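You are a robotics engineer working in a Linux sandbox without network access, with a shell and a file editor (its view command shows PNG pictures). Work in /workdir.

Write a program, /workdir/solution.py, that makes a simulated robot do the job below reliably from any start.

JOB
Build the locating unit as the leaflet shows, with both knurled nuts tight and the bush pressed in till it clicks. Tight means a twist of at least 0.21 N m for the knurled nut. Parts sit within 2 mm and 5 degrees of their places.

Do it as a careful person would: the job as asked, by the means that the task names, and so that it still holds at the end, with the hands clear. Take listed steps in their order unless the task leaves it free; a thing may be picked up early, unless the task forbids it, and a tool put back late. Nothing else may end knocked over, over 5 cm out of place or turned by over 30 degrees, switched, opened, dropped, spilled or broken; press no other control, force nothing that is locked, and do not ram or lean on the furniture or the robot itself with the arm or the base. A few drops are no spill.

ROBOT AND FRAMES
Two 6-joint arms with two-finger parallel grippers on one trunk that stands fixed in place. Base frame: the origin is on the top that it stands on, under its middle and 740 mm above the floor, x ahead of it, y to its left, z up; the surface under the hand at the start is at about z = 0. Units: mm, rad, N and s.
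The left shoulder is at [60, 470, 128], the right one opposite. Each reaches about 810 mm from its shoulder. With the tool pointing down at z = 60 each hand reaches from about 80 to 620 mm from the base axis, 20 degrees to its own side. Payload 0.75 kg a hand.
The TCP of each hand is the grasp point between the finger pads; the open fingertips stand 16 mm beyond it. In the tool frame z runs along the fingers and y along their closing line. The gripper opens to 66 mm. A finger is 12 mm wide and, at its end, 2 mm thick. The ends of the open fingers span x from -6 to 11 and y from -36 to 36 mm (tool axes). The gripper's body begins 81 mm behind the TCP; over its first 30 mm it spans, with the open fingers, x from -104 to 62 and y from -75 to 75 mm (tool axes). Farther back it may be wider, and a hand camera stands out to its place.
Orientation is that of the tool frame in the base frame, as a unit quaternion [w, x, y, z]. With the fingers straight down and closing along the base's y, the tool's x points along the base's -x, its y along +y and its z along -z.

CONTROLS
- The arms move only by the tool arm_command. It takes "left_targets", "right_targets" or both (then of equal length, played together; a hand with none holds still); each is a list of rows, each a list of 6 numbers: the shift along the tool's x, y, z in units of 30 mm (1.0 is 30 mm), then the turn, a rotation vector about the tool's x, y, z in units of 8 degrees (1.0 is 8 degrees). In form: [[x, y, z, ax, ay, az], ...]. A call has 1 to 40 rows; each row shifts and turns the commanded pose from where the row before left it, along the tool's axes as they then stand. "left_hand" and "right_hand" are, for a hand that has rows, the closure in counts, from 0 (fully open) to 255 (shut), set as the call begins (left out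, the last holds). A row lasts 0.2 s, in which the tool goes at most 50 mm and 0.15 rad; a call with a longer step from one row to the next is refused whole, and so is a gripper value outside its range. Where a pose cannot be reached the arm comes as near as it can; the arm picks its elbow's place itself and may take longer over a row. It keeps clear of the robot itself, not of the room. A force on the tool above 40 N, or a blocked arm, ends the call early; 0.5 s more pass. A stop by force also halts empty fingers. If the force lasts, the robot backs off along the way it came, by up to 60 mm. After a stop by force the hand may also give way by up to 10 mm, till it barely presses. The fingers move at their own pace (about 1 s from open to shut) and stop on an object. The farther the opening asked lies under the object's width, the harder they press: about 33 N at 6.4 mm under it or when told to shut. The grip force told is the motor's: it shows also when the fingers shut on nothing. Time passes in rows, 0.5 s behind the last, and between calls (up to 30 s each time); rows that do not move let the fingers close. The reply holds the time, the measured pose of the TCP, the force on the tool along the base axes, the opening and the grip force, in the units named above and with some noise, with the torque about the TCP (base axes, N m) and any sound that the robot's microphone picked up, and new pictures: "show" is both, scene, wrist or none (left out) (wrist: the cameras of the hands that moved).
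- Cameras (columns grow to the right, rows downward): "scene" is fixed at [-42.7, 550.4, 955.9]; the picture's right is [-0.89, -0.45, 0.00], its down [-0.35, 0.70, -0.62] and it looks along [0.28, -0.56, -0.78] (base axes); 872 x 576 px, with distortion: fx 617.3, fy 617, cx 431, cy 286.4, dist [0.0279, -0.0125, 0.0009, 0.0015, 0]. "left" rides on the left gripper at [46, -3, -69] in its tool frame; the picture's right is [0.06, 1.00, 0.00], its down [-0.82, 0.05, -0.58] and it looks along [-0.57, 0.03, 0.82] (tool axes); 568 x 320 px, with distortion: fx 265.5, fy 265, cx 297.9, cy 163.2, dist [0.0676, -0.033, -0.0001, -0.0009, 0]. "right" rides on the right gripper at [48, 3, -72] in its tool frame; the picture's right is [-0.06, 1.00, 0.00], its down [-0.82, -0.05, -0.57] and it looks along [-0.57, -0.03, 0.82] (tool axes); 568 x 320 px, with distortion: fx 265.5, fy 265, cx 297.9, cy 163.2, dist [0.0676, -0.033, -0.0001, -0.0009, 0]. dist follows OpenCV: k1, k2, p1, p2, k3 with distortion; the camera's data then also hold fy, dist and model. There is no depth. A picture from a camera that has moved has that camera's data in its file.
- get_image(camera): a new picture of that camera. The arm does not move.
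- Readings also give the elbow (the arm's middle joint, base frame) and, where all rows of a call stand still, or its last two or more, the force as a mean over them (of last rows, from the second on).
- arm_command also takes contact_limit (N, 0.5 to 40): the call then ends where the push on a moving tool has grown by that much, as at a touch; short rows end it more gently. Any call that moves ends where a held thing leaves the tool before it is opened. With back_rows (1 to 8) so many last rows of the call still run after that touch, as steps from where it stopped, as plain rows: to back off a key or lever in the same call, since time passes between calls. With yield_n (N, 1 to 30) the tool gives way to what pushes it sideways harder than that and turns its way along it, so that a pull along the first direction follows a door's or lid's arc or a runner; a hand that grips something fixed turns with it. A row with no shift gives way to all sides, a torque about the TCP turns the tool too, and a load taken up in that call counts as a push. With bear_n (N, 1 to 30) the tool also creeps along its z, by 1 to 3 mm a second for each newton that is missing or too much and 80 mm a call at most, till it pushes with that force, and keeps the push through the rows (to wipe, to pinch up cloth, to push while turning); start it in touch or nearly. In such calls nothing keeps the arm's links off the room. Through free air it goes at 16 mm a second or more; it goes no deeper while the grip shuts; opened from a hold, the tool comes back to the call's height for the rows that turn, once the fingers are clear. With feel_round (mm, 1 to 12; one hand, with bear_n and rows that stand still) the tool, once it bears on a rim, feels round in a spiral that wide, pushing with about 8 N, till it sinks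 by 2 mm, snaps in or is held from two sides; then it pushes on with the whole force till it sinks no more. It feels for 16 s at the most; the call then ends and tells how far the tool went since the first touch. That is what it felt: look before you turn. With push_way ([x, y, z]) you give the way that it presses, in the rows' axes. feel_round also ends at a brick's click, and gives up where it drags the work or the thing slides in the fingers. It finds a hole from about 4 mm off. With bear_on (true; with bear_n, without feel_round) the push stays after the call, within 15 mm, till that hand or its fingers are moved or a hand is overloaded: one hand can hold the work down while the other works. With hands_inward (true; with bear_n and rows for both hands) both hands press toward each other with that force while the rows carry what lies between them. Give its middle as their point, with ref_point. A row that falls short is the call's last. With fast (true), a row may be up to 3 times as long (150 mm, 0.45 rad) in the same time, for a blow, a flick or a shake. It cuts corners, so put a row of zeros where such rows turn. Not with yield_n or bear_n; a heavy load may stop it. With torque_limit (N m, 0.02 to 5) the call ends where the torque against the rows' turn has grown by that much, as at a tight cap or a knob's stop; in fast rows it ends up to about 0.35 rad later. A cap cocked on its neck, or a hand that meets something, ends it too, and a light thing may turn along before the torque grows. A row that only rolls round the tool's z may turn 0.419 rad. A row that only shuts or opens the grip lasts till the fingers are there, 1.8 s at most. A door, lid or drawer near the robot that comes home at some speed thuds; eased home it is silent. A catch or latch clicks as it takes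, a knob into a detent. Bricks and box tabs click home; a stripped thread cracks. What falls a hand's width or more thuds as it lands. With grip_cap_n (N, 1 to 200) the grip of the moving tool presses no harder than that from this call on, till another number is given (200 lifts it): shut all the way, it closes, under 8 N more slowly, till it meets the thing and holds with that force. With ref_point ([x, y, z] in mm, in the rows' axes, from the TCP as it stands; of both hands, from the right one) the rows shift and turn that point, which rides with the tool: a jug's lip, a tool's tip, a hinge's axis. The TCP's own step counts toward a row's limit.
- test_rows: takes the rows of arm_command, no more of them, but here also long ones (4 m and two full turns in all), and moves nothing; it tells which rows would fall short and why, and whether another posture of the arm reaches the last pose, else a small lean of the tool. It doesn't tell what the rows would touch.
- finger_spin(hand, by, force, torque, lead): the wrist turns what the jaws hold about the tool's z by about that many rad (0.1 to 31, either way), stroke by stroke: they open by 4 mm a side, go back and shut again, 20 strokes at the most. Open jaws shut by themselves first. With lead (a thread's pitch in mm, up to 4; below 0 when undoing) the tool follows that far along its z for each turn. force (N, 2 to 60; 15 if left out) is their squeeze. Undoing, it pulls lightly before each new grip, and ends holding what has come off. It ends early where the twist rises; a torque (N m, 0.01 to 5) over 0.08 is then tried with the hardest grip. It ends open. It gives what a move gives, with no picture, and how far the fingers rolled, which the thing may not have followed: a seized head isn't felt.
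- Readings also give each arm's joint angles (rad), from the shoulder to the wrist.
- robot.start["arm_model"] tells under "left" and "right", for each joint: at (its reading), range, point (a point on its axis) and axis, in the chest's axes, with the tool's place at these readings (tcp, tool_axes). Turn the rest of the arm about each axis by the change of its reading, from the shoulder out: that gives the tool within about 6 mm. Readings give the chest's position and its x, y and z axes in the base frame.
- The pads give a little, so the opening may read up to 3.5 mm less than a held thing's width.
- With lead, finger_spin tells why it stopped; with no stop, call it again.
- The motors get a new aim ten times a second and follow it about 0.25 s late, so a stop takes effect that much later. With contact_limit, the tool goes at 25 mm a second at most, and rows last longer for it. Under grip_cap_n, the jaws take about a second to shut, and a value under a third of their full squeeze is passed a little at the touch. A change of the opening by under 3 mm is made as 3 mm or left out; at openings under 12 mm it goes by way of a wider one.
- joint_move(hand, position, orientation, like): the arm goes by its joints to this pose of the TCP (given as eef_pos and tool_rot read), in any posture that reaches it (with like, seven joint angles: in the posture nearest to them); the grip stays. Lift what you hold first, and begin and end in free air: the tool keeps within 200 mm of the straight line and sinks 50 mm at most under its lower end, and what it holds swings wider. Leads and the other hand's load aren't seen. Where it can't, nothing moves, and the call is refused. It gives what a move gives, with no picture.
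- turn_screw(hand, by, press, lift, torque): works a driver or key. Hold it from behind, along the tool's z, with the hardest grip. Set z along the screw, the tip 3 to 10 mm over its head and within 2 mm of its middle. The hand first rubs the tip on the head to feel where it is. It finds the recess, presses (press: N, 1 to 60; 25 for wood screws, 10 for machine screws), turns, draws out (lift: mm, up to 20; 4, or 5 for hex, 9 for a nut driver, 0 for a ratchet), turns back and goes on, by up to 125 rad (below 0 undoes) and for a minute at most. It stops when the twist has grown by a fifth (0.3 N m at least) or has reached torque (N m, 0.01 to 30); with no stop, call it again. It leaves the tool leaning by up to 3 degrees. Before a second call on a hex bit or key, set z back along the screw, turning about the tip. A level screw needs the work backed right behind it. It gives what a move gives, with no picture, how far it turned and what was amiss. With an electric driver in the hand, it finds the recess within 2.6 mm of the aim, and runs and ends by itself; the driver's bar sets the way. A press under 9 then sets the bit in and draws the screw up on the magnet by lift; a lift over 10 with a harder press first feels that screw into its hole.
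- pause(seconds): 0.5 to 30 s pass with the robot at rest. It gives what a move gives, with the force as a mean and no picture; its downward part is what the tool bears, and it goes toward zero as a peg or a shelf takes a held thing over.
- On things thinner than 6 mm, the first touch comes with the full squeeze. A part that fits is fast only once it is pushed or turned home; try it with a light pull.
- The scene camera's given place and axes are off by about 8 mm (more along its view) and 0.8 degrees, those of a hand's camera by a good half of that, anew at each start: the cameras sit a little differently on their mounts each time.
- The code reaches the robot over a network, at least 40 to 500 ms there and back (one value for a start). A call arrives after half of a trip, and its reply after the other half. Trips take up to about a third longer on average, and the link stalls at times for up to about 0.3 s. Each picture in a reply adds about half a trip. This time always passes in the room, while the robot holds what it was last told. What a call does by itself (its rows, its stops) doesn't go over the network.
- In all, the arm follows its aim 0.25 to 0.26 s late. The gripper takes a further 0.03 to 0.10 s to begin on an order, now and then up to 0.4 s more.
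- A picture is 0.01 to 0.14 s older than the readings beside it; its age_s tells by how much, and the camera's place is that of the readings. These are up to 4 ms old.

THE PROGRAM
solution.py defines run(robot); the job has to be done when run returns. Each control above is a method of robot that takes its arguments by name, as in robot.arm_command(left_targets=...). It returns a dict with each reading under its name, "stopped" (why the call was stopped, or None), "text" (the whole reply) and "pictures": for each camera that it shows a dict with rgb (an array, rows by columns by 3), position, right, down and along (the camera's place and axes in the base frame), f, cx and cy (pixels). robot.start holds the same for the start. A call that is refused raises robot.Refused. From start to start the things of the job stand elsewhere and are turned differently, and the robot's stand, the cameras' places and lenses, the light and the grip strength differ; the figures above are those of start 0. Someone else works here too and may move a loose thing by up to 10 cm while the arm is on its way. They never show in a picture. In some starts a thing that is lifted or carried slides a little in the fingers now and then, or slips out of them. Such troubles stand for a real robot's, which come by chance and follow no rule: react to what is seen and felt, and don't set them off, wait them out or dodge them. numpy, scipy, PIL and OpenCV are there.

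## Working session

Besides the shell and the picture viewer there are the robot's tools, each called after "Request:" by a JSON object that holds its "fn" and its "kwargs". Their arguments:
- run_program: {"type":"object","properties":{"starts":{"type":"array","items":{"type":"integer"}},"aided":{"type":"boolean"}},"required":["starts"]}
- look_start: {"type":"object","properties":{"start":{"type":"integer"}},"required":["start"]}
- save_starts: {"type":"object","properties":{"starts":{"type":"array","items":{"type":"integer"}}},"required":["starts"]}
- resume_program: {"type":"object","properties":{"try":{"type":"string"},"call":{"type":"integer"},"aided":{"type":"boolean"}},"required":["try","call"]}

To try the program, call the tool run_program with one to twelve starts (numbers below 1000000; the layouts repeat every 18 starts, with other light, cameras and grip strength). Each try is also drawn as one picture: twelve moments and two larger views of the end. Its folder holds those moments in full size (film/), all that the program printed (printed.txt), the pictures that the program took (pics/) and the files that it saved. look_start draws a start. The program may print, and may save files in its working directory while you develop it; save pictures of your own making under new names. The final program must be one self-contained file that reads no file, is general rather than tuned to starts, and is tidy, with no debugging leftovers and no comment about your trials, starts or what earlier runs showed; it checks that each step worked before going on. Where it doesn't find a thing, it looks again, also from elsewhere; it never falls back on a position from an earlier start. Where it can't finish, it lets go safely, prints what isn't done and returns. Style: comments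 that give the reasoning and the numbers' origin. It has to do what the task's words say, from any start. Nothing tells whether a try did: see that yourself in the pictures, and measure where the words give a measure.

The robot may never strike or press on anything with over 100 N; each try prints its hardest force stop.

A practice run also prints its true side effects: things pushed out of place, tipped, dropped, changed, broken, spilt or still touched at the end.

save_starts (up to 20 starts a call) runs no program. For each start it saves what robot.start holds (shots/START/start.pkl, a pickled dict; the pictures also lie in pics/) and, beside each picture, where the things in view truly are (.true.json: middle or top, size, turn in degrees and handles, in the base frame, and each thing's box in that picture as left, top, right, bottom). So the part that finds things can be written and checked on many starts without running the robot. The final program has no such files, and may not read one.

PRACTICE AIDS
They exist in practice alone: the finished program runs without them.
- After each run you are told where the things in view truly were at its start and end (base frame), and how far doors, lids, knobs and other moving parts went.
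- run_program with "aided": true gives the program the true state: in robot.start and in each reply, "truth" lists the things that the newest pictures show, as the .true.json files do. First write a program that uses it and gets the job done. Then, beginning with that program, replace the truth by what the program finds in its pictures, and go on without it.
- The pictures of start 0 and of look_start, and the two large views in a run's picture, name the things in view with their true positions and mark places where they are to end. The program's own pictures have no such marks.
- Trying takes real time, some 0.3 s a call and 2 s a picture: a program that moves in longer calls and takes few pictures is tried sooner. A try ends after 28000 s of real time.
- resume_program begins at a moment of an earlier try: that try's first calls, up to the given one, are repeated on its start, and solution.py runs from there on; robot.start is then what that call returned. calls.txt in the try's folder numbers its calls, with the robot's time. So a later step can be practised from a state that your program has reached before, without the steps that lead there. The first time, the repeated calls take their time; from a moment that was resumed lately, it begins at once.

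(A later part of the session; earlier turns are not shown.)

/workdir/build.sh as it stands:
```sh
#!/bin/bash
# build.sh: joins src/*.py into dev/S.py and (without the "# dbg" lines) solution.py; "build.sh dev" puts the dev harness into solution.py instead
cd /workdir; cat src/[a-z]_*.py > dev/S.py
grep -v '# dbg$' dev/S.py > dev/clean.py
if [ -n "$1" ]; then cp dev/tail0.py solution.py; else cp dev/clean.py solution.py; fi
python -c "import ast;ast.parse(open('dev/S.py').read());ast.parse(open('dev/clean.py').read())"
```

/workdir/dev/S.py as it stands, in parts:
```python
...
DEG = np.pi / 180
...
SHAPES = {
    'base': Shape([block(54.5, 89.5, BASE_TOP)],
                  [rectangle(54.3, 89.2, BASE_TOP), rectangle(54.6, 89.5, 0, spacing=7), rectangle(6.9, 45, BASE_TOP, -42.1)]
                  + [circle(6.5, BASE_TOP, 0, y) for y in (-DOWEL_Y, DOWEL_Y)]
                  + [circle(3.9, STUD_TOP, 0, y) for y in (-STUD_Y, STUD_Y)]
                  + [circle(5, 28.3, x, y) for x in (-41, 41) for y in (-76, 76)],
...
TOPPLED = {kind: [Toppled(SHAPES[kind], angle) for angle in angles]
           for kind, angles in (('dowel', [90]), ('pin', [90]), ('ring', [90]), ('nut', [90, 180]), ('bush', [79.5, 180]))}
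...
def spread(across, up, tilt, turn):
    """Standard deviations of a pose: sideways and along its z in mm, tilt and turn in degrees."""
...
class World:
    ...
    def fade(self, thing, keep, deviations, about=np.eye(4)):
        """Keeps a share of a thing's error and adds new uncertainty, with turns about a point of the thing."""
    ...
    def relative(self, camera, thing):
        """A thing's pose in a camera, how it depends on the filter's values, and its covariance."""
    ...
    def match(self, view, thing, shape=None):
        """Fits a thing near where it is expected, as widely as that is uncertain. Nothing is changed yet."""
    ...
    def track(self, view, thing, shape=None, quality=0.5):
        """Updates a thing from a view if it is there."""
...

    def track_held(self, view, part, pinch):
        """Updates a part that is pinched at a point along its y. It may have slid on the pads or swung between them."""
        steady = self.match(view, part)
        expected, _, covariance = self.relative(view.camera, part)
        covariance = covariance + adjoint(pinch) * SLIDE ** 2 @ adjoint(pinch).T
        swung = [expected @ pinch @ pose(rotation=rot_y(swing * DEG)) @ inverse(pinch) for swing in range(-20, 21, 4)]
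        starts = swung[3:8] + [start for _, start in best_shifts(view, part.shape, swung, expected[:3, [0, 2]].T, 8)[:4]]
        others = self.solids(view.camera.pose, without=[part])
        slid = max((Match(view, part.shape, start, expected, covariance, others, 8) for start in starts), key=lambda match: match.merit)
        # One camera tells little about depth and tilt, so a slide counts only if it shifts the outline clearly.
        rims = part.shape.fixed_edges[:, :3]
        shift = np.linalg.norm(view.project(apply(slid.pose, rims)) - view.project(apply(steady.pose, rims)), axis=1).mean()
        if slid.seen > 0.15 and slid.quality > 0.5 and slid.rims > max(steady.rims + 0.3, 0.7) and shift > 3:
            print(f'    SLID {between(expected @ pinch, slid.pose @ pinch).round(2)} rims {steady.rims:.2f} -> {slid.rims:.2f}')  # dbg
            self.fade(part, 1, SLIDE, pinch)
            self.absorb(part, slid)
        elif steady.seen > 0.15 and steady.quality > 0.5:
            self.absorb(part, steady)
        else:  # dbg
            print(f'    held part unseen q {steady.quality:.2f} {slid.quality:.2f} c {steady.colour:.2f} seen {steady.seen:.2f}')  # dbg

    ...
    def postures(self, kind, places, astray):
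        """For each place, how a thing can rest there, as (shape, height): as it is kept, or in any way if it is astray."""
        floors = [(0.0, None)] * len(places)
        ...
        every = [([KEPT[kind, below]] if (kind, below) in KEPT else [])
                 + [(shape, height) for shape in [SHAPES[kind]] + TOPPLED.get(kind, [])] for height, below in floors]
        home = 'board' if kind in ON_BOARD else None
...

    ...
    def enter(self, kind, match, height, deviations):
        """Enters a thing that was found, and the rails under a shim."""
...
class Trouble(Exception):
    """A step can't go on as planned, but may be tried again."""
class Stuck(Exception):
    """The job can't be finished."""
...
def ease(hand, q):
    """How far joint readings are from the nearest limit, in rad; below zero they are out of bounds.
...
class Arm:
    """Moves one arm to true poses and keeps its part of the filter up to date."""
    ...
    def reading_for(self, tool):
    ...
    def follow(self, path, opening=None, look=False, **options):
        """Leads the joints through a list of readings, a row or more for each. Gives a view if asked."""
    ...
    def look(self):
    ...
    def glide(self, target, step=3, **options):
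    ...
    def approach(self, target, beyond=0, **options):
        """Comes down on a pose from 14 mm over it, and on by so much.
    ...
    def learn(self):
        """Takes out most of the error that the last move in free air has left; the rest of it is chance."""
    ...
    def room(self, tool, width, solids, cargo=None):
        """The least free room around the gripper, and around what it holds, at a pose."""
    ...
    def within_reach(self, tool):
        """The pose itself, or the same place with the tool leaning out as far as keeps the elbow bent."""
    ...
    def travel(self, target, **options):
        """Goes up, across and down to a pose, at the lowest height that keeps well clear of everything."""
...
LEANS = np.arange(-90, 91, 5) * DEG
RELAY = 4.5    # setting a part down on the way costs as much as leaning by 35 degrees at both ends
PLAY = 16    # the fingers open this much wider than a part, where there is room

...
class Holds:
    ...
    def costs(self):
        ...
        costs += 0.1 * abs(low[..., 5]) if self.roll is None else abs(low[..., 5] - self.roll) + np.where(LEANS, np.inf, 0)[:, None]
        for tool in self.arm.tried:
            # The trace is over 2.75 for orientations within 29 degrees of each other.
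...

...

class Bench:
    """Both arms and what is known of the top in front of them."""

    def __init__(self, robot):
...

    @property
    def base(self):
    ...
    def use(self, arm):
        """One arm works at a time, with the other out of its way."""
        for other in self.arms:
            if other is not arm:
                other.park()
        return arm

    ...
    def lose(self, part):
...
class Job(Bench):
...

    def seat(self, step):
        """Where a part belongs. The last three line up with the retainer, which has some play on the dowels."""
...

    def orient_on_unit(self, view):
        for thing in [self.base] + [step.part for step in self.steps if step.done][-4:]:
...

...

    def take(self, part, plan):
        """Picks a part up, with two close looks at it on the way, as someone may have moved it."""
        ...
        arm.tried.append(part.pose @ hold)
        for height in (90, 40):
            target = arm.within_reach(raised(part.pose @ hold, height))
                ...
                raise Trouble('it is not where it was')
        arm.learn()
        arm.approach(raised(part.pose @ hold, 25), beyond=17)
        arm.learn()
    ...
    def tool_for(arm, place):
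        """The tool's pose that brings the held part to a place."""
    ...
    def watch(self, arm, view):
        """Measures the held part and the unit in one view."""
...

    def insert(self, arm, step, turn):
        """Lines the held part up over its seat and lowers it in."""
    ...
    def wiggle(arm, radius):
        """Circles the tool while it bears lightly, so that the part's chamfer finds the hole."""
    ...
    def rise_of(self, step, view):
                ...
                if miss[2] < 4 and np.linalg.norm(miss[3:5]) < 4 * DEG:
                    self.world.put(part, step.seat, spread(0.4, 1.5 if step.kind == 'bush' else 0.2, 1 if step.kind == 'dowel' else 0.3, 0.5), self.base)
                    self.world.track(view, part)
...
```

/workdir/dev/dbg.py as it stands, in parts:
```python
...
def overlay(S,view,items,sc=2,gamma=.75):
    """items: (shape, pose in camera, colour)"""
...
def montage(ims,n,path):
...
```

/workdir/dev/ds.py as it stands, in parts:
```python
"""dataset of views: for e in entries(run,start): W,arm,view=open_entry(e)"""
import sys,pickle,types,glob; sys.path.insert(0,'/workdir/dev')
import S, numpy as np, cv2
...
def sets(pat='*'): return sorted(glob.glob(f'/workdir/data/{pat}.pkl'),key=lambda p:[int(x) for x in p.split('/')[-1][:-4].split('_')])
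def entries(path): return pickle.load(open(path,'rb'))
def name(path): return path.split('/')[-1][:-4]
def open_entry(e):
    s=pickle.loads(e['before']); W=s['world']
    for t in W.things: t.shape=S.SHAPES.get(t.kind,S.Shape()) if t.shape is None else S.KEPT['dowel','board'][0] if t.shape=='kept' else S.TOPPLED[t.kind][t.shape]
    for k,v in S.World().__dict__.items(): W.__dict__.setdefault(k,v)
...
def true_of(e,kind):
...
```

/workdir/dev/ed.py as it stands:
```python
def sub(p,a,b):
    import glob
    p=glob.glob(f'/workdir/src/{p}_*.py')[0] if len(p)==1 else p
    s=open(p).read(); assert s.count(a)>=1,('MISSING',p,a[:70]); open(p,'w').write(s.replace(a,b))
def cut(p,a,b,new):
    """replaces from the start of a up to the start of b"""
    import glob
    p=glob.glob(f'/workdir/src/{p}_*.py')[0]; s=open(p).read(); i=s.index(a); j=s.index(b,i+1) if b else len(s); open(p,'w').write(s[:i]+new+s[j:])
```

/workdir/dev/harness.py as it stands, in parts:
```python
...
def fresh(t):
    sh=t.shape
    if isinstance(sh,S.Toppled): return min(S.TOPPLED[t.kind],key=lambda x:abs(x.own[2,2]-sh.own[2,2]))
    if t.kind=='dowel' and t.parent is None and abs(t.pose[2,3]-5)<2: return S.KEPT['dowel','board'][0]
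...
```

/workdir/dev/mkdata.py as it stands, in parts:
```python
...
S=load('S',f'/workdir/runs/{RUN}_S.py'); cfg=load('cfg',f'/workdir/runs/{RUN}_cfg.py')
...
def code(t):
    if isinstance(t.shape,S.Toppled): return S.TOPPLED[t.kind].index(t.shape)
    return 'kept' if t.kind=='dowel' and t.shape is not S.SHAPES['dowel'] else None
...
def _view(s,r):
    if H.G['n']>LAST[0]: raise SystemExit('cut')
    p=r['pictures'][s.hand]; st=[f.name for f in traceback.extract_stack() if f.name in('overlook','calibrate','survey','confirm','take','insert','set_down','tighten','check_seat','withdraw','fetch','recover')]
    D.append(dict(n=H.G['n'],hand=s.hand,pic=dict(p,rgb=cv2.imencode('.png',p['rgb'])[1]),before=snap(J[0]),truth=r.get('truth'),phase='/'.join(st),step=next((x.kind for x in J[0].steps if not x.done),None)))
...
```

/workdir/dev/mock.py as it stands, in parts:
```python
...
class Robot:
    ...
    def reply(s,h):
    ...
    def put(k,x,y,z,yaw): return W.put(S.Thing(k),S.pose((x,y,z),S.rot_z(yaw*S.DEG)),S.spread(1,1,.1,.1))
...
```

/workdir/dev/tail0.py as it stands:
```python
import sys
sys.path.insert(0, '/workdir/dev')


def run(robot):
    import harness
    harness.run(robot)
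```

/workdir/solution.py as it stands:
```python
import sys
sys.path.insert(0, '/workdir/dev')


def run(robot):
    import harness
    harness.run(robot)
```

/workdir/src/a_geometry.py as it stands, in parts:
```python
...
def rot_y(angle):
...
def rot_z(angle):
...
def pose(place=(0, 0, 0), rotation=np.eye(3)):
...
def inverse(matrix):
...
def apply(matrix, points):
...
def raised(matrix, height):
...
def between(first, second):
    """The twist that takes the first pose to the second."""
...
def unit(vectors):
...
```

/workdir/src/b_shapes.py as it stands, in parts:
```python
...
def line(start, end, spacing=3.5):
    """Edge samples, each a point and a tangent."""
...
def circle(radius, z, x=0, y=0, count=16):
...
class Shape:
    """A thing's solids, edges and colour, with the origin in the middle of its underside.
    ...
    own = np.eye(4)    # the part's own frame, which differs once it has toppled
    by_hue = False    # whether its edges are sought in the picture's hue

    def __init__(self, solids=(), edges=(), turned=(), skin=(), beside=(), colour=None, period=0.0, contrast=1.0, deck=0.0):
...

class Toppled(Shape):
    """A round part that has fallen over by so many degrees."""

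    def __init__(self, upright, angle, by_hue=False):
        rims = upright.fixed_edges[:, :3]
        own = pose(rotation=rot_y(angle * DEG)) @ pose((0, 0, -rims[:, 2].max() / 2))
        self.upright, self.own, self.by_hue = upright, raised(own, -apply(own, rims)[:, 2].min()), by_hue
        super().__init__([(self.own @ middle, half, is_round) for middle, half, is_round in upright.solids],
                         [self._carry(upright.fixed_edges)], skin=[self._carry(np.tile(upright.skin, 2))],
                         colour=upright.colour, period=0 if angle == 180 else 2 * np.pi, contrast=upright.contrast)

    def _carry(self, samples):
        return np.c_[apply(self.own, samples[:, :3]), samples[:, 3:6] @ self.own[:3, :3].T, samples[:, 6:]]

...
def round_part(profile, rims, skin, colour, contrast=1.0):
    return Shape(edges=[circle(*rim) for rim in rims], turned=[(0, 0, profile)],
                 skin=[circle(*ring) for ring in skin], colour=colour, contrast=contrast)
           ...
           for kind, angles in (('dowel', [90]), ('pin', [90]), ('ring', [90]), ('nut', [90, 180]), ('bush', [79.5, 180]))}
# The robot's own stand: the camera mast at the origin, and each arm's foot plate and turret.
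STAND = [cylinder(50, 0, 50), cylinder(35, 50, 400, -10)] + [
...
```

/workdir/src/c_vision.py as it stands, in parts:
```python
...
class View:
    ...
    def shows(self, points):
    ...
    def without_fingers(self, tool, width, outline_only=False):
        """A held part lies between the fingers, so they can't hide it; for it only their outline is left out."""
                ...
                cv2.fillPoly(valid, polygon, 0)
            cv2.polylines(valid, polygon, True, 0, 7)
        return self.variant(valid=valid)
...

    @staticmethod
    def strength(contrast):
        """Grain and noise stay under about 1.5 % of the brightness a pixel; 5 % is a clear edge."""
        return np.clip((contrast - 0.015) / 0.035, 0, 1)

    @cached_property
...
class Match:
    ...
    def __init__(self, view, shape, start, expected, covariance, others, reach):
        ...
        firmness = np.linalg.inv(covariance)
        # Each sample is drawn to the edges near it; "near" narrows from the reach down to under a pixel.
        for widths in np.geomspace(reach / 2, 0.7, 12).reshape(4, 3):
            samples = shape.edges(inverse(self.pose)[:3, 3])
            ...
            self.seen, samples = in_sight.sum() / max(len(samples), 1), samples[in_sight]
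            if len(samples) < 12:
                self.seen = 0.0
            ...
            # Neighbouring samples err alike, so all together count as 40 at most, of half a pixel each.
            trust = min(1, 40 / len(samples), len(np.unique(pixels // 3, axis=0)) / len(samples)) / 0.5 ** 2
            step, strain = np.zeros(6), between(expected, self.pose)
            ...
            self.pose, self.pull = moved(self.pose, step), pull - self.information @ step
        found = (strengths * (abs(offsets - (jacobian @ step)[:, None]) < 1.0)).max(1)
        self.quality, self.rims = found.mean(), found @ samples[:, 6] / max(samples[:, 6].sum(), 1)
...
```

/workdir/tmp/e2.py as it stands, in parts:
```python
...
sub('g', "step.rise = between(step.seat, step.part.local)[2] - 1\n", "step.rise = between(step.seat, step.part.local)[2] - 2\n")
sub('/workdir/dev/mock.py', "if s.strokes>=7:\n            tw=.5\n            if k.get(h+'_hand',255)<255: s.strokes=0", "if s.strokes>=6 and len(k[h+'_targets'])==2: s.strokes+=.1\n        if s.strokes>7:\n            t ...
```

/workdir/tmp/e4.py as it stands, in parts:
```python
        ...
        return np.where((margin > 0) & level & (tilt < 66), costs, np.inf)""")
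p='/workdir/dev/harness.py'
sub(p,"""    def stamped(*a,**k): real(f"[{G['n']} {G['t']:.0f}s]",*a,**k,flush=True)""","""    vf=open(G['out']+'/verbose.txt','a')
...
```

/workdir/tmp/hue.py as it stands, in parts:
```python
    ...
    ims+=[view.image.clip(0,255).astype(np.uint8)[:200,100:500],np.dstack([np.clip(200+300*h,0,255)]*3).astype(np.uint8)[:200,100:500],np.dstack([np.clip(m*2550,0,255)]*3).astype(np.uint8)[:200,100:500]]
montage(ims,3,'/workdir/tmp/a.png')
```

```bash
cd /workdir; export OMP_NUM_THREADS=1 OPENBLAS_NUM_THREADS=1; export PYTHONPATH=$PYTHONPATH:/workdir/dev; python - <<'E'
from ed import *
sub('b',"""    by_hue = False    # whether its edges are sought in the picture's hue
""","""    by_hue, slack = False, 0.0    # whether its edges are sought in the picture's hue, and how many mm they may be off
""")
cut('b',"class Toppled(Shape):","    def _carry(self",'''class Toppled(Shape):
    """A round part that has fallen over by so many degrees. It may be given the shape that its hue shows."""

    def __init__(self, upright, angle, in_hue=None):
        rims = upright.fixed_edges[:, :3]
        own = pose(rotation=rot_y(angle * DEG)) @ pose((0, 0, -rims[:, 2].max() / 2))
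        self.upright, self.own = in_hue or upright, raised(own, -apply(own, rims)[:, 2].min())
        self.by_hue, self.slack = (True, 1.0) if in_hue else (False, 0.0)
        super().__init__([(self.own @ middle, half, is_round) for middle, half, is_round in upright.solids],
                         [self._carry(self.upright.fixed_edges)], skin=[self._carry(np.tile(self.upright.skin, 2))],
                         colour=upright.colour, period=0 if angle == 180 else 2 * np.pi, contrast=self.upright.contrast)

''')
sub('b',"""    return Shape(edges=[circle(*rim) for rim in rims], turned""","""    return Shape(edges=[circle(*rim, count=26) for rim in rims], turned""")
sub('b',"# The robot's own stand:","""# A dowel that lies on the wood mirrors it along its sides, so the steel's hue shows in a strip only 8 to 11 mm wide.
ON_WOOD = {TOPPLED['dowel'][0]: Toppled(SHAPES['dowel'], 90, round_part(
    [(4.7, 1), (4.7, 64)], [(4.7, 1), (4.7, 64)], [(5.9, 15), (5.9, 50)], 'steel'))}
# The robot's own stand:""")
sub('c',"""        # Each sample is drawn to the edges near it; "near" narrows from the reach down to under a pixel.
        for widths in np.geomspace(reach / 2, 0.7, 12).reshape(4, 3):""","""        # Each sample is drawn to the edges near it; "near" narrows from the reach down to under a pixel, or the slack.
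        slack = max(1.0, shape.slack * view.focal[0] / max(start[2, 3], 50))
        for widths in np.geomspace(max(reach / 2, slack), 0.7 * slack, 12).reshape(4, 3):""")
sub('c',"/ len(samples)) / 0.5 ** 2","/ len(samples)) / (0.5 * slack) ** 2")
sub('c',"[:, None]) < 1.0)).max(1)","[:, None]) < slack)).max(1)")
sub('d',"""                 + [(shape, height) for shape in [SHAPES[kind]] + TOPPLED.get(kind, [])] for height, below in floors]""",
"""                 + [(shape if below else ON_WOOD.get(shape, shape), height) for shape in [SHAPES[kind]] + TOPPLED.get(kind, [])]
                 for height, below in floors]""")
sub('/workdir/dev/ds.py',"S.TOPPLED[t.kind][t.shape]","(lambda sh:S.ON_WOOD.get(sh,sh) if t.pose[2,3]<10 else sh)(S.TOPPLED[t.kind][t.shape])")
sub('/workdir/dev/mkdata.py',"S.TOPPLED[t.kind].index(t.shape)","0 if t.kind=='dowel' else S.TOPPLED[t.kind].index(t.shape)")
sub('/workdir/dev/harness.py',"    if isinstance(sh,S.Toppled): return","    if sh.by_hue: return S.ON_WOOD[S.TOPPLED[t.kind][0]]\n    if isinstance(sh,S.Toppled): return")
E
./build.sh dev; cat tmp/mk1.txt tmp/mk2.txt; cat > tmp/held.py <<'E'
import sys; sys.path.insert(0,'/workdir/dev')
from ds import *
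# held.py pattern kinds [draw list]: re-tracks each hold from its first view on, carrying the new in-hand estimate along
kinds=sys.argv[2].split(','); draw=set(sys.argv[3:]); ims=[]; log=[]
S.print=lambda *a:log.append(' '.join(map(str,a)).strip())
for p in sets(sys.argv[1]):
    carry=None; line=''
    for e in entries(p):
        if e['step'] not in kinds or not e['phase'].split('/')[-1] in('take','insert','set_down'): continue
        W,arm,view=open_entry(e); part=arm.held
        if part is None: carry=None; continue
        if carry is not None:
            part.local=carry[0]; W.covariance[part.slots]=0; W.covariance[:,part.slots]=0; W.covariance[part.slots,part.slots]=carry[1]
        else:
            if line: print(line)
            R=part.local[:3,:3]; line='%s %s lean %.0f:'%(name(p),part.kind,np.degrees(np.arctan2(R[0,2],-R[2,2])))
        v=view.without_fingers(S.inverse(arm.camera.local),arm.width,True); m=W.match(v,part); exp=W.relative(v.camera,part)[0]; log.clear()
        W.track_held(v,part,arm.pinch); carry=part.local.copy(),W.covariance[part.slots,part.slots].copy()
        T=min(true_of(e,part.kind),key=lambda t:np.linalg.norm(np.array(t['centre'][:2])-part.pose[:2,3]),default=None)
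        line+=' [%d q%.1f r%.1f t%.0f/%s%s]'%(e['n'],m.quality,m.rims,np.degrees(np.arccos(min(1,part.pose[2,2]))),T and T['tilt'],' '+log[0][:70] if log else '')
        if f"{name(p)[4:]}:{e['n']}" in draw:
            im=overlay(S,v,[(m.shape,exp,(255,0,0)),(m.shape,W.relative(v.camera,part)[0],(0,255,0))],3)[120:540,714:1074].copy(); cv2.putText(im,f"{name(p)[4:]}:{e['n']}",(4,24),0,.8,(255,255,0),2); ims.append(im)
    if line: print(line)
if ims: montage(ims,4,'/workdir/tmp/a.png')
E
python tmp/held.py '017_*' dowel 19:58 19:59 19:60 19:63 31:61 31:62 22:68 30:57 | cut -c1-700
```

```text
19 a dowel was not found 114
19 65
22 the dowel could not be fitted 228
22 130
30 a dowel was not found 137
30 79
31 a dowel was not found 137
31 90
017_19 dowel lean 30: [58 q1.0 r1.0 t1/0] [59 q1.0 r1.0 t1/0] [60 q1.0 r1.0 t0/1] [61 q1.0 r1.0 t3/4] [62 q1.0 r1.0 t3/4] [69 q1.0 r1.0 t1/7] [71 q0.9 r0.9 t9/4] [75 q0.9 r0.9 t9/4] [77 q0.6 r0.6 t9/4] [78 q0.7 r0.7 t10/4] [85 q0.4 r0.4 t2/3 SLID [ 0.61  0.3   4.58 -0.    0.18 -0.  ] rims 0.39 -> 0.70] [87 q0.9 r0.8 t3/3] [88 q0.9 r0.8 t2/2] [89 q0.8 r0.7 t3/3] [90 q0.7 r0.9 t12/12] [95 q0.7 r0.8 t12/14] [98 q0.6 r0.7 t12/14]
017_22 dowel lean 10: [69 q0.6 r0.8 t0/0] [70 q0.9 r0.9 t0/0] [71 q0.9 r0.9 t0/0] [75 q0.8 r0.8 t0/1]
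017_22 dowel lean 0: [85 q0.7 r0.7 t0/0]
017_30 dowel lean 20: [58 q0.6 r0.7 t2/0]
017_30 dowel lean 15: [75 q0.9 r0.8 t1/0]
017_31 dowel lean -0: [61 q0.7 r0.6 t0/0 SLID [ -1.88  -0.02 -11.36  -0.    -0.    -0.  ] rims 0.55 -> 0.89] [62 q0.9 r0.9 t2/2] [63 q0.7 r0.8 t1/1] [64 q0.8 r0.9 t0/0] [65 q0.9 r0.8 t0/0] [69 q0.8 r0.9 t0/2]
017_31 dowel lean 0: [79 q0.9 r0.8 t1/0]
```

View /workdir/tmp/a.png

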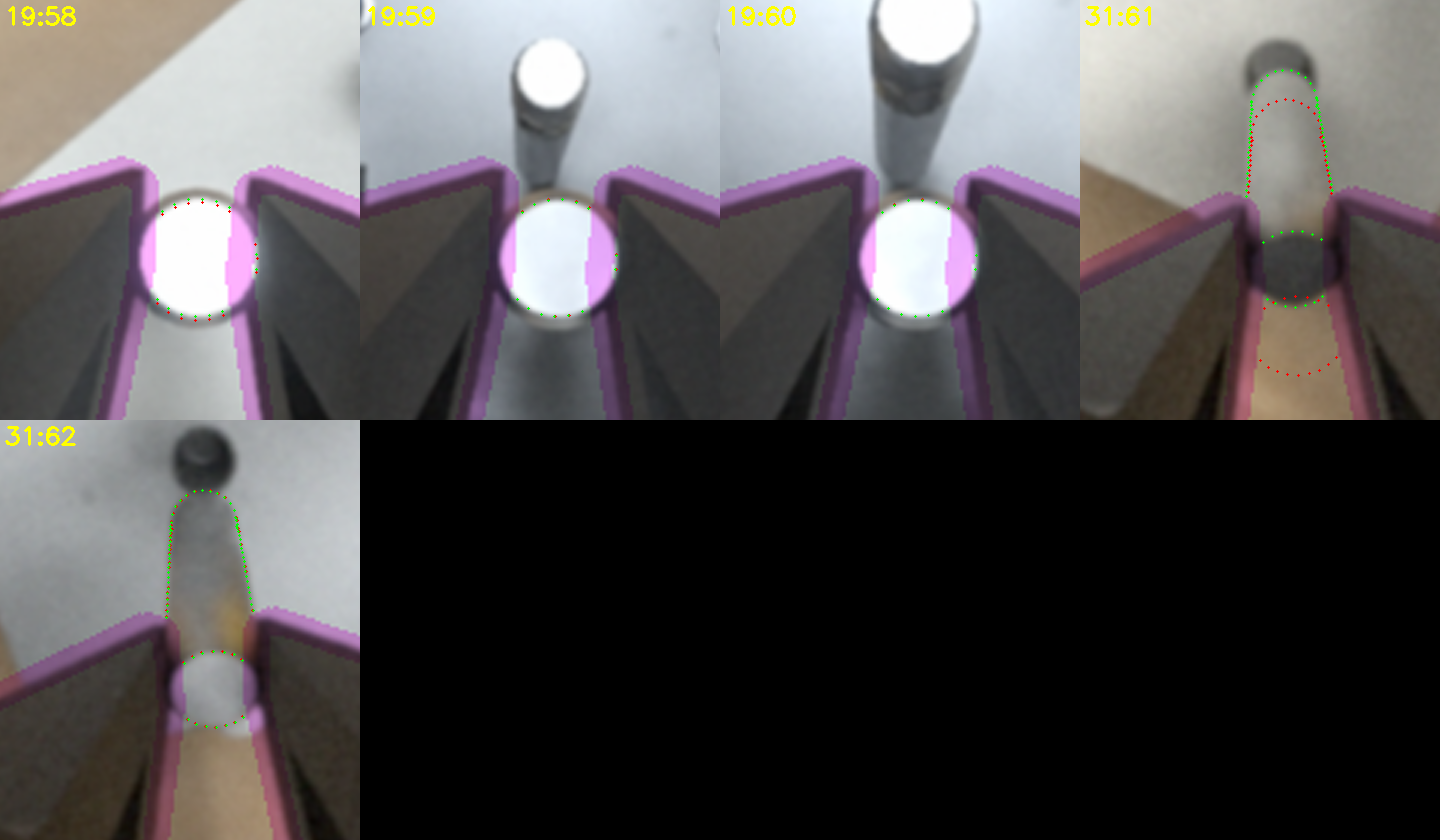

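```bash
cd /workdir; export OMP_NUM_THREADS=1 OPENBLAS_NUM_THREADS=1; export PYTHONPATH=$PYTHONPATH:/workdir/dev; python - <<'E'
from ed import *
sub('c',"cv2.polylines(valid, polygon, True, 0, 7)","cv2.polylines(valid, polygon, True, 0, 5 if outline_only else 7)")
sub('c',"if len(samples) < 12:","if len(samples) < 10:")
sub('d',"if slid.seen > 0.15 and slid.quality > 0.5 and slid.rims","if min(steady.seen, slid.seen) > 0.15 and slid.quality > 0.5 and slid.rims")
sub('g',"""

class Bench:""","""# The job takes some 20 minutes. After twice that, trying on is unlikely to help.
TIME_LIMIT = 2400


class Bench:""")
sub('g','''        """One arm works at a time, with the other out of its way."""
''','''        """One arm works at a time, with the other out of its way."""
        if max(each.reply['time_s'] for each in self.arms) > TIME_LIMIT:
            raise Stuck('it has taken too long')
''')
cut('g',"        for height in (90, 40):","        arm.learn()\n        arm.approach(raised(part.pose @ hold, 25)",'''        for distance in (90, 40):
            target = self.close_look(arm, part, hold, distance, grip.opening)
            view = arm.travel(target, opening=grip.opening, look=True) if distance == 90 else arm.approach(target, look=True)
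            self.world.fade(part, 1, spread(1, 0, 0, 1))
            if not self.world.track(view, part) and self.world.in_sight(view, part):
                self.lose(part)
                raise Trouble('it is not where it was')
''')
sub('g',"    def take(self, part, plan):",'''    def close_look(self, arm, part, hold, distance, opening):
        """A pose over a hold. A camera that leans low would look past the part from there, so it backs off instead."""
        tool = part.pose @ hold
        up = min(distance, 15 / max(-tool[2, 0], 0.01))
        behind = raised(tool, up) @ pose((0, 0, up - distance))
        fits = ease(arm.hand, arm.reading_for(behind)) > 0 and arm.room(behind, opening, self.world.solids(without=[part])) > 5
        return arm.within_reach(behind if fits else raised(tool, distance))

    def take(self, part, plan):''')
sub('d',"    def track_held(self",'''    @staticmethod
    def in_sight(view, thing):
        return view.shows(apply(inverse(view.camera.pose) @ thing.pose, thing.shape.fixed_edges[:, :3])).mean() > 0.4

    def track_held(self''')
cut('g',"    def insert(self, arm, step, turn):","    @staticmethod\n    def wiggle",'''    def mouth(self, step):
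        """How far beside its seat a part has to enter. The pin first passes the ring, which lies loose on the bush."""
        return (self.fitted('ring').pose - self.seat(step))[:2, 3] if step.kind == 'pin' else np.zeros(2)

    def insert(self, arm, step, turn):
        """Lines the held part up over its seat and lowers it in; each new try feels farther around."""
        part, level = arm.held, step.seat[2, 3]

        def seat(height, aside=(0, 0)):
            return self.tool_for(arm, pose((*aside, height - level)) @ self.seat(step) @ pose(rotation=rot_z(turn)))

        self.watch(arm, arm.travel(arm.within_reach(seat(step.entry + 35)), look=True))
        arm.learn()
        arm.tried.append(seat(level))
        for radius in (1.5, 2.5, 2.5, 4):
            if step.kind == 'pin':
                self.world.fade(self.fitted('ring'), 1, spread(1, 0, 0, 0))
            # Each move ends about a millimetre off by chance; the chamfers take up to 1.5 mm.
            for allowed in (0.7, 0.9, 1.1, 1.3, 1.5):
                self.watch(arm, arm.approach(seat(step.entry + 5, self.mouth(step)), look=True))
                arm.learn()
                miss = between(seat(step.entry + 5, self.mouth(step)) @ part.local, part.pose)
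                print(f'    over the seat, off by {miss[:3].round(2)} mm {(miss[3:] / DEG).round(2)} deg', self.mouth(step).round(1))  # dbg
                if np.linalg.norm(miss[:2]) < allowed and np.linalg.norm(miss[3:]) < 1.5 * DEG:
                    break
            # The part is let go a little early where the fingers would meet the unit.
            solids, last = self.world.solids(without=[part]), step.entry - 3.5 if step.kind == 'nut' else level - 1.5
            while arm.room(seat(last), arm.width + 1, solids) < 0.8 and last < step.entry:
                last += 0.5
            self.lower(arm, step, seat, last, radius)
            self.watch(arm, arm.look())
            miss = between(self.seat(step) @ pose(rotation=rot_z(turn)), part.pose)
            print(f'    end: part at {miss.round(3)}')  # dbg
            # Nothing guides the ring; any other part that is this low is on its stud or in its hole.
            if miss[2] + level < max(last + 5, step.inside) and np.linalg.norm(miss[:2]) < (1.5 if step.kind == 'ring' else radius + 2):
                return
            arm.glide(raised(arm.aim, step.entry + 12 - (arm.aim @ part.local)[2, 3]))
        raise Trouble('it does not go in')

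    def lower(self, arm, step, seat, last, radius):
        """Lowers the held part in stages to a last height, or as far as it will go."""
        part, mouth = arm.held, self.mouth(step)
        aside = mouth

        def caught(lag=3.5):
            """The arm is soft, so a part that catches shows as the hand staying behind."""
            return part.pose[2, 3] > max(height + lag, step.inside)

        for height in [*np.arange(step.entry - 5, last + 3, -10), last]:
            arm.glide(seat(height, aside))
            print(f'    lowered to {height:.1f}, lag {part.pose[2, 3] - height:.2f}, off {between(seat(height, aside) @ part.local, part.pose)[:2].round(2)}', arm.reply[arm.hand + '_contact_force'])  # dbg
            # A slender part would only swing in the fingers if it were dragged about.
            for size in () if step.kind in SLENDER else (1.5, 2.5):
                if caught():
                    self.wiggle(arm, size)
                    print(f'    wiggled, lag {part.pose[2, 3] - height:.2f}')  # dbg
            # Failing that, it is lifted and tried at places around.
            for place in [aside + radius * np.array([np.cos(a), np.sin(a)]) for a in np.array([0, 3, 1, 4, 2, 5]) * np.pi / 3]:
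                if caught():
                    aside, clear = place, part.pose[2, 3] + 4
                    arm.follow(arm.line(arm.aim, raised(arm.aim, clear - height), 4) + arm.line(seat(clear + 1, aside), seat(height, aside), 3))
                    print(f'    pecked at {aside.round(1)}, lag {part.pose[2, 3] - height:.2f}')  # dbg
            if caught(5):
                return
            if mouth.any():
                aside, mouth = aside - mouth, np.zeros(2)
                arm.glide(seat(height - 2, aside))

''')
cut('g',"    def seat(self, step):","    def orient_on_unit",'''    def fitted(self, kind):
        return next(step.part for step in self.steps if step.kind == kind)

    def seat(self, step):
        """Where a part belongs. The last three line up with the retainer, which has some play on the dowels."""
        shift = self.fitted('retainer').local[:2, 3] if step.kind in ('bush', 'ring', 'pin') else (0, 0)
        return self.base.pose @ pose((*shift, 0)) @ step.seat

''')
sub('g',"self.world.put(part, step.seat, spread(0.4, 1.5 if step.kind == 'bush' else 0.2,","self.world.put(part, step.seat, spread(1 if step.kind == 'ring' else 0.4, 1.5 if step.kind == 'bush' else 0.2,")
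sub('f',"PLAY = 16 ","""# The camera looks along a slender part that is held at this lean, and then sees least of where its foot is.
SLENDER, END_ON = ('dowel', 'pin'), -30 * DEG
PLAY = 16 """)
sub('f',"""        for tool in self.arm.tried:""","""        if self.grip.kind in SLENDER:
            costs += 1.3 * np.maximum(0, 1 - ((LEANS[:, None] - END_ON) / (22 * DEG)) ** 2)
        for tool in self.arm.tried:""")
E
./build.sh dev; cat tmp/mk1.txt tmp/mk2.txt; cat dev/mock.py; ps aux | grep mkdata | head
```

```text
19 a dowel was not found 114
19 65
22 the dowel could not be fitted 228
22 130
30 a dowel was not found 137
30 79
31 a dowel was not found 137
31 90
27 268
24 179
"""dry run of the job logic with a perfect arm and stubbed vision: mock.py [-v] layouts..."""
import sys,time,types,traceback; sys.path.insert(0,'/workdir/dev')
import S; from dbg import *
from scipy.spatial.transform import Rotation as Rot
BASE={0:(339,-50),1:(357,94),2:(293,126),3:(300,-60),4:(255,37),5:(286,110),6:(322,61),7:(320,-20),8:(350,-50),9:(185,111),10:(240,35),11:(289,39),12:(327,29),13:(340,-51),14:(254,63),15:(338,44),16:(296,92),17:(343,66)}
V='-v' in sys.argv
class Robot:
    Refused=type('Refused',(Exception,),{})
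    def __init__(s,i):
        s.start=pickle.load(open(f'/workdir/shots/{i}/start.pkl','rb')); s.r={k:v for k,v in s.start.items() if k not in('pictures',)}; s.t=0; s.strokes=0; s.low=1e9; s.tests=0; s.calls=0
        s.C={h:S.pose(s.r[h+'_eef_pos'],S.quaternion_matrix(s.r[h+'_tool_rot'])) for h in S.HANDS}
    def reply(s,h):
        C=s.C[h]; s.calls+=1; s.r[h+'_eef_pos']=list(C[:3,3]); s.r[h+'_tool_rot']=list(np.roll(Rot.from_matrix(C[:3,:3]).as_quat(),1))
        return dict(s.r,stopped=None,text='',pictures={},time_s=s.t)
    def test_rows(s,**k):
        h='left' if 'left_targets' in k else 'right'; C=s.C[h]; s.tests+=1
        for row in k[h+'_targets']: C=S.moved(C,np.array(row)*S.ROW)
        sol=S.Solids([S.cylinder(95,0,130,*S.SHOULDER[h][:2])]); G=S.gripper_points(66)
        return dict(text='would fall short' if (sol.distance(S.apply(C,G[:,:3]))-G[:,3]).min()<0 else 'ok')
    def joint_move(s,hand,position,orientation,like): s.t+=1; return s.reply(hand)
    def arm_command(s,**k):
        h='left' if 'left_targets' in k else 'right'; arm=s.job.arms[h=='right']; W=s.job.world; heard=None
        if h+'_hand' in k:
            s.r[h+'_width']=66.4*(1-k[h+'_hand']/255)
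            if k[h+'_hand']==255:
                near=min((t for t in W.things if t.kind in S.GRIPS),key=lambda t:np.linalg.norm(S.apply(t.pose,(0,0,S.GRIPS[t.kind][1]))-S.apply(s.C[h],(0,0,10))))
                s.r[h+'_width']=S.GRIPS[near.kind][0]-.8
        for row in k[h+'_targets']:
            assert np.linalg.norm(row[:3])*30<50 and (np.linalg.norm(row[3:])*8*S.DEG<.15 or np.abs(row[:5]).max()<1e-4),row
            s.C[h]=S.moved(s.C[h],np.array(row)*np.repeat([30,8*S.DEG],3)); s.t+=.2
            q=S.joints_for(h,s.C[h]); e=S.ease(h,q)
            if e<-.03: s.bad.add((s.kind,h,'ease %.2f'%e,tuple(q.round(1).tolist())))
        s.t+=.8; tw=0
        if 'torque_limit' in k: s.strokes+=1
        if s.strokes>=6 and len(k[h+'_targets'])==2: s.strokes+=.1
        if s.strokes>7:
            tw=.5
            if k.get(h+'_hand',255)<255: s.strokes=0
        s.r[h+'_wrist_torque']=list(-tw*s.C[h][:3,2]); r=s.reply(h)
        if s.kind=='bush' and abs(s.r[h+'_width']-19.5)<1 and s.C[h][2,3]<80: r['heard']='snap'
        return r
def dry(i):
    R=Robot(i); R.bad=set(); job=R.job=S.Job(R); W=job.world; T=truths(i); R.kind='prepare'; W.bare[(S.GRID[...,0]>0)&(S.GRID[...,0]<600)]=True
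    def put(k,x,y,z,yaw): return W.put(S.Thing(k),S.pose((x,y,z),S.rot_z(yaw*S.DEG)),S.spread(1,1,.1,.1))
    put('base',*BASE[i],0,0); t=T.get('leaflet',[dict(centre=(650,-25),yaw=-90)])[0]; put('leaflet',t['centre'][0]-18,t['centre'][1],0,t['yaw']+90)
    for k in S.WANTED:
        if k not in('base','leaflet'):
            for t in T.get(NAMES.get(k,k),[]):
                th=put(k,*t['centre'][:2],t['foot_top_z'][0],t['yaw'])
                if 'shim' in k: W.put(S.Thing('rails'),S.raised(th.pose,-20),np.zeros(6))
    miss=job.missing(S.WANTED)
    for k in miss:
        while job.missing([k]): W.put(S.Thing(k),S.pose((W.all('red shim')[0].pose[:3,3]+W.all('blue shim')[0].pose[:3,3])/2,W.all('red shim')[0].pose[:3,:3]),S.spread(1,1,.1,.1))
    for t in W.things: t.credit=3
    job.prepare(); out=[]
    for step in job.steps:
        R.kind=step.kind; t0=time.process_time(); lines.clear()
        try: job.do(step)
        except S.Stuck as e: out.append(f'FAILED {e} {lines[-1:]}'); step.done=True; step.part=step.part or W.loose([step.kind])[0]; continue
        out.append(step.kind[:3]+':'+'>'.join(l.split(': ')[1][0].upper()+l.split('lean ')[1].split(',')[0]+'/'+l.split('cost ')[1][:3]+('' if 'shift 0' in l else 's'+l.split('shift ')[1][:3]) if 'lean' in l else '!'+l for l in lines if not l.startswith('   '))+('(%.0fs)'%(time.process_time()-t0))*(time.process_time()-t0>6))
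    R.kind='end'
    job.leave()
    print(i,'%.0fs %d calls %d tests'%(R.t,R.calls,R.tests),miss or '',' '.join(out),list(R.bad)[:3])
lines=[]
def pr(*a):
    lines.append(' '.join(map(str,a)))
    if V: print(*a)
S.print=pr
S.Arm._friction=lambda s,q:(np.zeros(6),np.zeros(6))
S.Arm._view=lambda s,r:types.SimpleNamespace(camera=s.camera,**{'with_fingers':lambda:None})
S.Arm.find_fingers=lambda s,v:None
S.World.track=lambda s,*a,**k:True
S.World.track_held=lambda s,*a,**k:True
S.World.review=lambda s,v:None
S.World.note_bare_top=lambda s,v:None
S.World.match=lambda s,v,t,shape=None:types.SimpleNamespace(convincing=True,merit=1,quality=1,rims=1,seen=1,colour=1,pose=S.inverse(v.camera.pose)@t.pose)
if __name__=='__main__':
    for i in [int(a) for a in sys.argv[1:] if a!='-v'] or range(18):
        try: dry(i)
        except Exception: print(i,traceback.format_exc())
agent     6975  0.0  0.0   4320  2640 ?        S    04:47   0:00 grep mkdata
```

```bash
cd /workdir; export OMP_NUM_THREADS=1 OPENBLAS_NUM_THREADS=1; export PYTHONPATH=$PYTHONPATH:/workdir/dev; python - <<'E'
from ed import *
sub('/workdir/dev/mock.py',"S.Arm.find_fingers=lambda s,v:None","S.Arm.find_fingers=lambda s,v:v\nS.Arm.mask=lambda s,v,**k:v")
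E
python dev/mock.py 2>&1 | cut -c1-420; cat tmp/mk1.txt tmp/mk2.txt | tail -12
```

```text
0 745s 293 calls 0 tests  dow:R0/0.0 dow:R0/0.2 ris:R0/1.0 blu:L-15/1.5 red:L-15/1.5 ret:L-15/2.1 was:R0/1.2 was:R0/0.6 nut:R0/1.0 nut:R0/0.4 bus:R0/0.6 rin:R0/0.8 pin:R0/0.0 []
1 910s 328 calls 81 tests  dow:L25/4.4 dow:R-20/4.1 ris:L-40/4.8 blu:L0/0.2 red:L-25/5.8s49. ret:L0/0.1 was:R-40/4.9 was:R-15/2.7 nut:R0/6.1>L0/0.7 nut:R0/6.0>L0/0.8 bus:R-30/3.8 rin:R-25/3.3 pin:L15/3.3 []
2 897s 324 calls 1 tests  dow:L-10/3.0 dow:R-20/4.1 ris:L0/0.2 blu:L0/0.2 red:L0/0.2 ret:L-5/1.7 was:R-40/5.2 was:R-15/2.9 nut:R-20/7.5>L0/0.4(7s) nut:R-5/6.6>L0/0.3 bus:R-30/4.0 rin:R-30/3.5 pin:L0/0.0 []
3 748s 294 calls 2 tests  dow:R0/0.0 dow:R0/0.2 ris:L-15/1.8 blu:L-15/1.6 red:L-15/1.7 ret:L-15/2.0 was:R0/0.7 was:R0/0.6 nut:R0/0.4 nut:R0/0.4 bus:R0/0.6 rin:R0/0.9 pin:R-55/5.1 []
4 825s 306 calls 3 tests  dow:R5/1.7 dow:R0/0.7 ris:L-10/2.4 blu:L0/0.5 red:L0/0.5 ret:L0/0.4 was:R-15/2.9 was:R0/1.0 nut:R-5/5.9>L0/0.3(7s) nut:R0/1.4 bus:R0/1.6 rin:L-20/3.7 pin:R-5/1.4 []
5 873s 324 calls 0 tests  dow:R25/4.7 dow:R-10/3.1 ris:L0/0.2 blu:L0/0.2 red:L0/0.2 ret:L0/0.2 was:R-35/4.8 was:R-10/2.4 nut:R-10/6.6>L0/0.6(8s) nut:R0/5.7>L0/0.7 bus:R-25/3.6 rin:L0/0.9 pin:R25/4.7 []
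6 818s 310 calls 0 tests  dow:R20/3.0 dow:R-5/1.1 ris:L0/0.1 blu:L0/0.2 red:L0/0.2 ret:R-15/2.6 was:R-30/3.9 was:R-5/1.4 nut:R0/6.4>L0/0.7(6s) nut:R0/1.3 bus:R-15/2.5 rin:R-15/2.0 pin:R20/2.9 []
7 786s 297 calls 0 tests  dow:R0/0.1 dow:R0/0.2 ris:L-5/1.1 blu:L-5/0.8 red:L-5/0.7 ret:L-5/0.9 was:R-5/1.7 was:R0/0.6 nut:R0/2.9 nut:R0/0.4 bus:R0/0.6 rin:L-20/3.5 pin:R0/0.1 []
8 762s 294 calls 6 tests  dow:R0/0.0 dow:R0/0.2 ris:R0/1.2 blu:L-15/1.9 red:L-15/2.0 ret:L-15/2.4 was:R-5/1.4 was:R0/0.6 nut:R0/1.5 nut:R0/0.4 bus:R0/0.6 rin:R0/0.3 pin:R0/0.0 []
9 892s 322 calls 3 tests  dow:L-10/3.0 dow:R-10/3.7 ris:L-25/3.8 blu:L0/0.8 red:L-5/1.2 ret:L0/0.7 was:R-30/4.8 was:R-5/2.3 nut:R0/5.8>L0/0.5 nut:R0/6.4>L0/0.9 bus:R-20/3.8 rin:R-15/3.1 pin:R-50/6.3 []
10 820s 307 calls 7 tests ['green shim'] dow:R5/1.5 dow:R0/0.8 ris:L-5/1.9 blu:L0/0.6 red:L0/0.6 ret:L0/0.5 was:R-10/2.9 was:R0/1.3 nut:R-5/6.4>L0/0.4 nut:R0/1.5 bus:R0/1.8 rin:L-45/7.5 pin:R-5/1.2 []
11 827s 310 calls 16 tests ['green shim'] dow:R-10/1.9 dow:R0/0.5 ris:L0/0.2 blu:L0/0.2 red:L-25/2.5 ret:L-15/2.8 was:R-20/3.1 was:R0/0.8 nut:R0/6.9>L0/1.2 nut:R0/0.5 bus:R-5/1.7 rin:L0/0.1 pin:R-10/1.8 []
12 847s 312 calls 2 tests  dow:R15/2.1 dow:R0/0.3 ris:L-5/1.6 blu:L0/0.2 red:L0/0.2 ret:L-5/1.5 was:R-20/3.0 was:R0/0.6 nut:R0/6.4>L0/0.7 nut:R0/0.4 bus:R-10/1.9 rin:R-10/1.7 pin:R10/2.0 []
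13 758s 295 calls 2 tests  dow:R0/0.0 dow:R0/0.2 ris:R0/3.2 blu:L-15/1.6 red:L-15/1.9 ret:L-15/2.1 was:R0/1.2 was:R0/0.6 nut:R0/1.0 nut:R0/0.4 bus:R0/0.6 rin:R0/0.0 pin:R0/0.3 []
14 845s 310 calls 11 tests  dow:R-10/2.6 dow:R0/0.8 ris:L0/0.4 blu:L0/0.4 red:L-10/1.3 ret:L0/0.4 was:R-20/3.5 was:R0/1.1 nut:R-5/5.7>L0/0.2(8s) nut:R0/0.8 bus:R-10/2.4 rin:R-10/2.6 pin:L-10/2.4 []
15 839s 312 calls 0 tests  dow:R20/2.8 dow:R-5/0.7 ris:L0/0.6 blu:L0/0.2 red:L0/0.2 ret:L0/0.1 was:R-25/3.6 was:R0/1.0 nut:R0/6.1>L0/0.6 nut:R0/0.8 bus:R-15/2.4 rin:R-25/3.7 pin:L-5/1.6 []
16 887s 325 calls 44 tests  dow:R25/3.9 dow:R-10/2.0 ris:L0/0.4 blu:L0/0.2 red:L0/0.2 ret:L0/1.8 was:R-35/4.5 was:R-10/2.0 nut:L-10/6.7>L0/0.1(8s) nut:R0/7.0>L0/1.1 bus:R-20/3.1 rin:R-20/2.5 pin:L0/0.6 []
17 849s 323 calls 7 tests  dow:R25/3.5 dow:R-10/1.8 ris:L0/0.1 blu:L0/0.2 red:L-10/1.0 ret:L0/0.4 was:R-30/4.0 was:R-10/1.9 nut:R0/6.1>L0/0.6 nut:R0/6.1>L0/0.7 bus:R-20/2.9 rin:L0/1.0 pin:L15/3.2 []
22 the dowel could not be fitted 228
22 130
23 a dowel was not found 305
23 158
30 a dowel was not found 137
30 79
31 a dowel was not found 137
31 90
27 268
24 179
18 178
32 166
```

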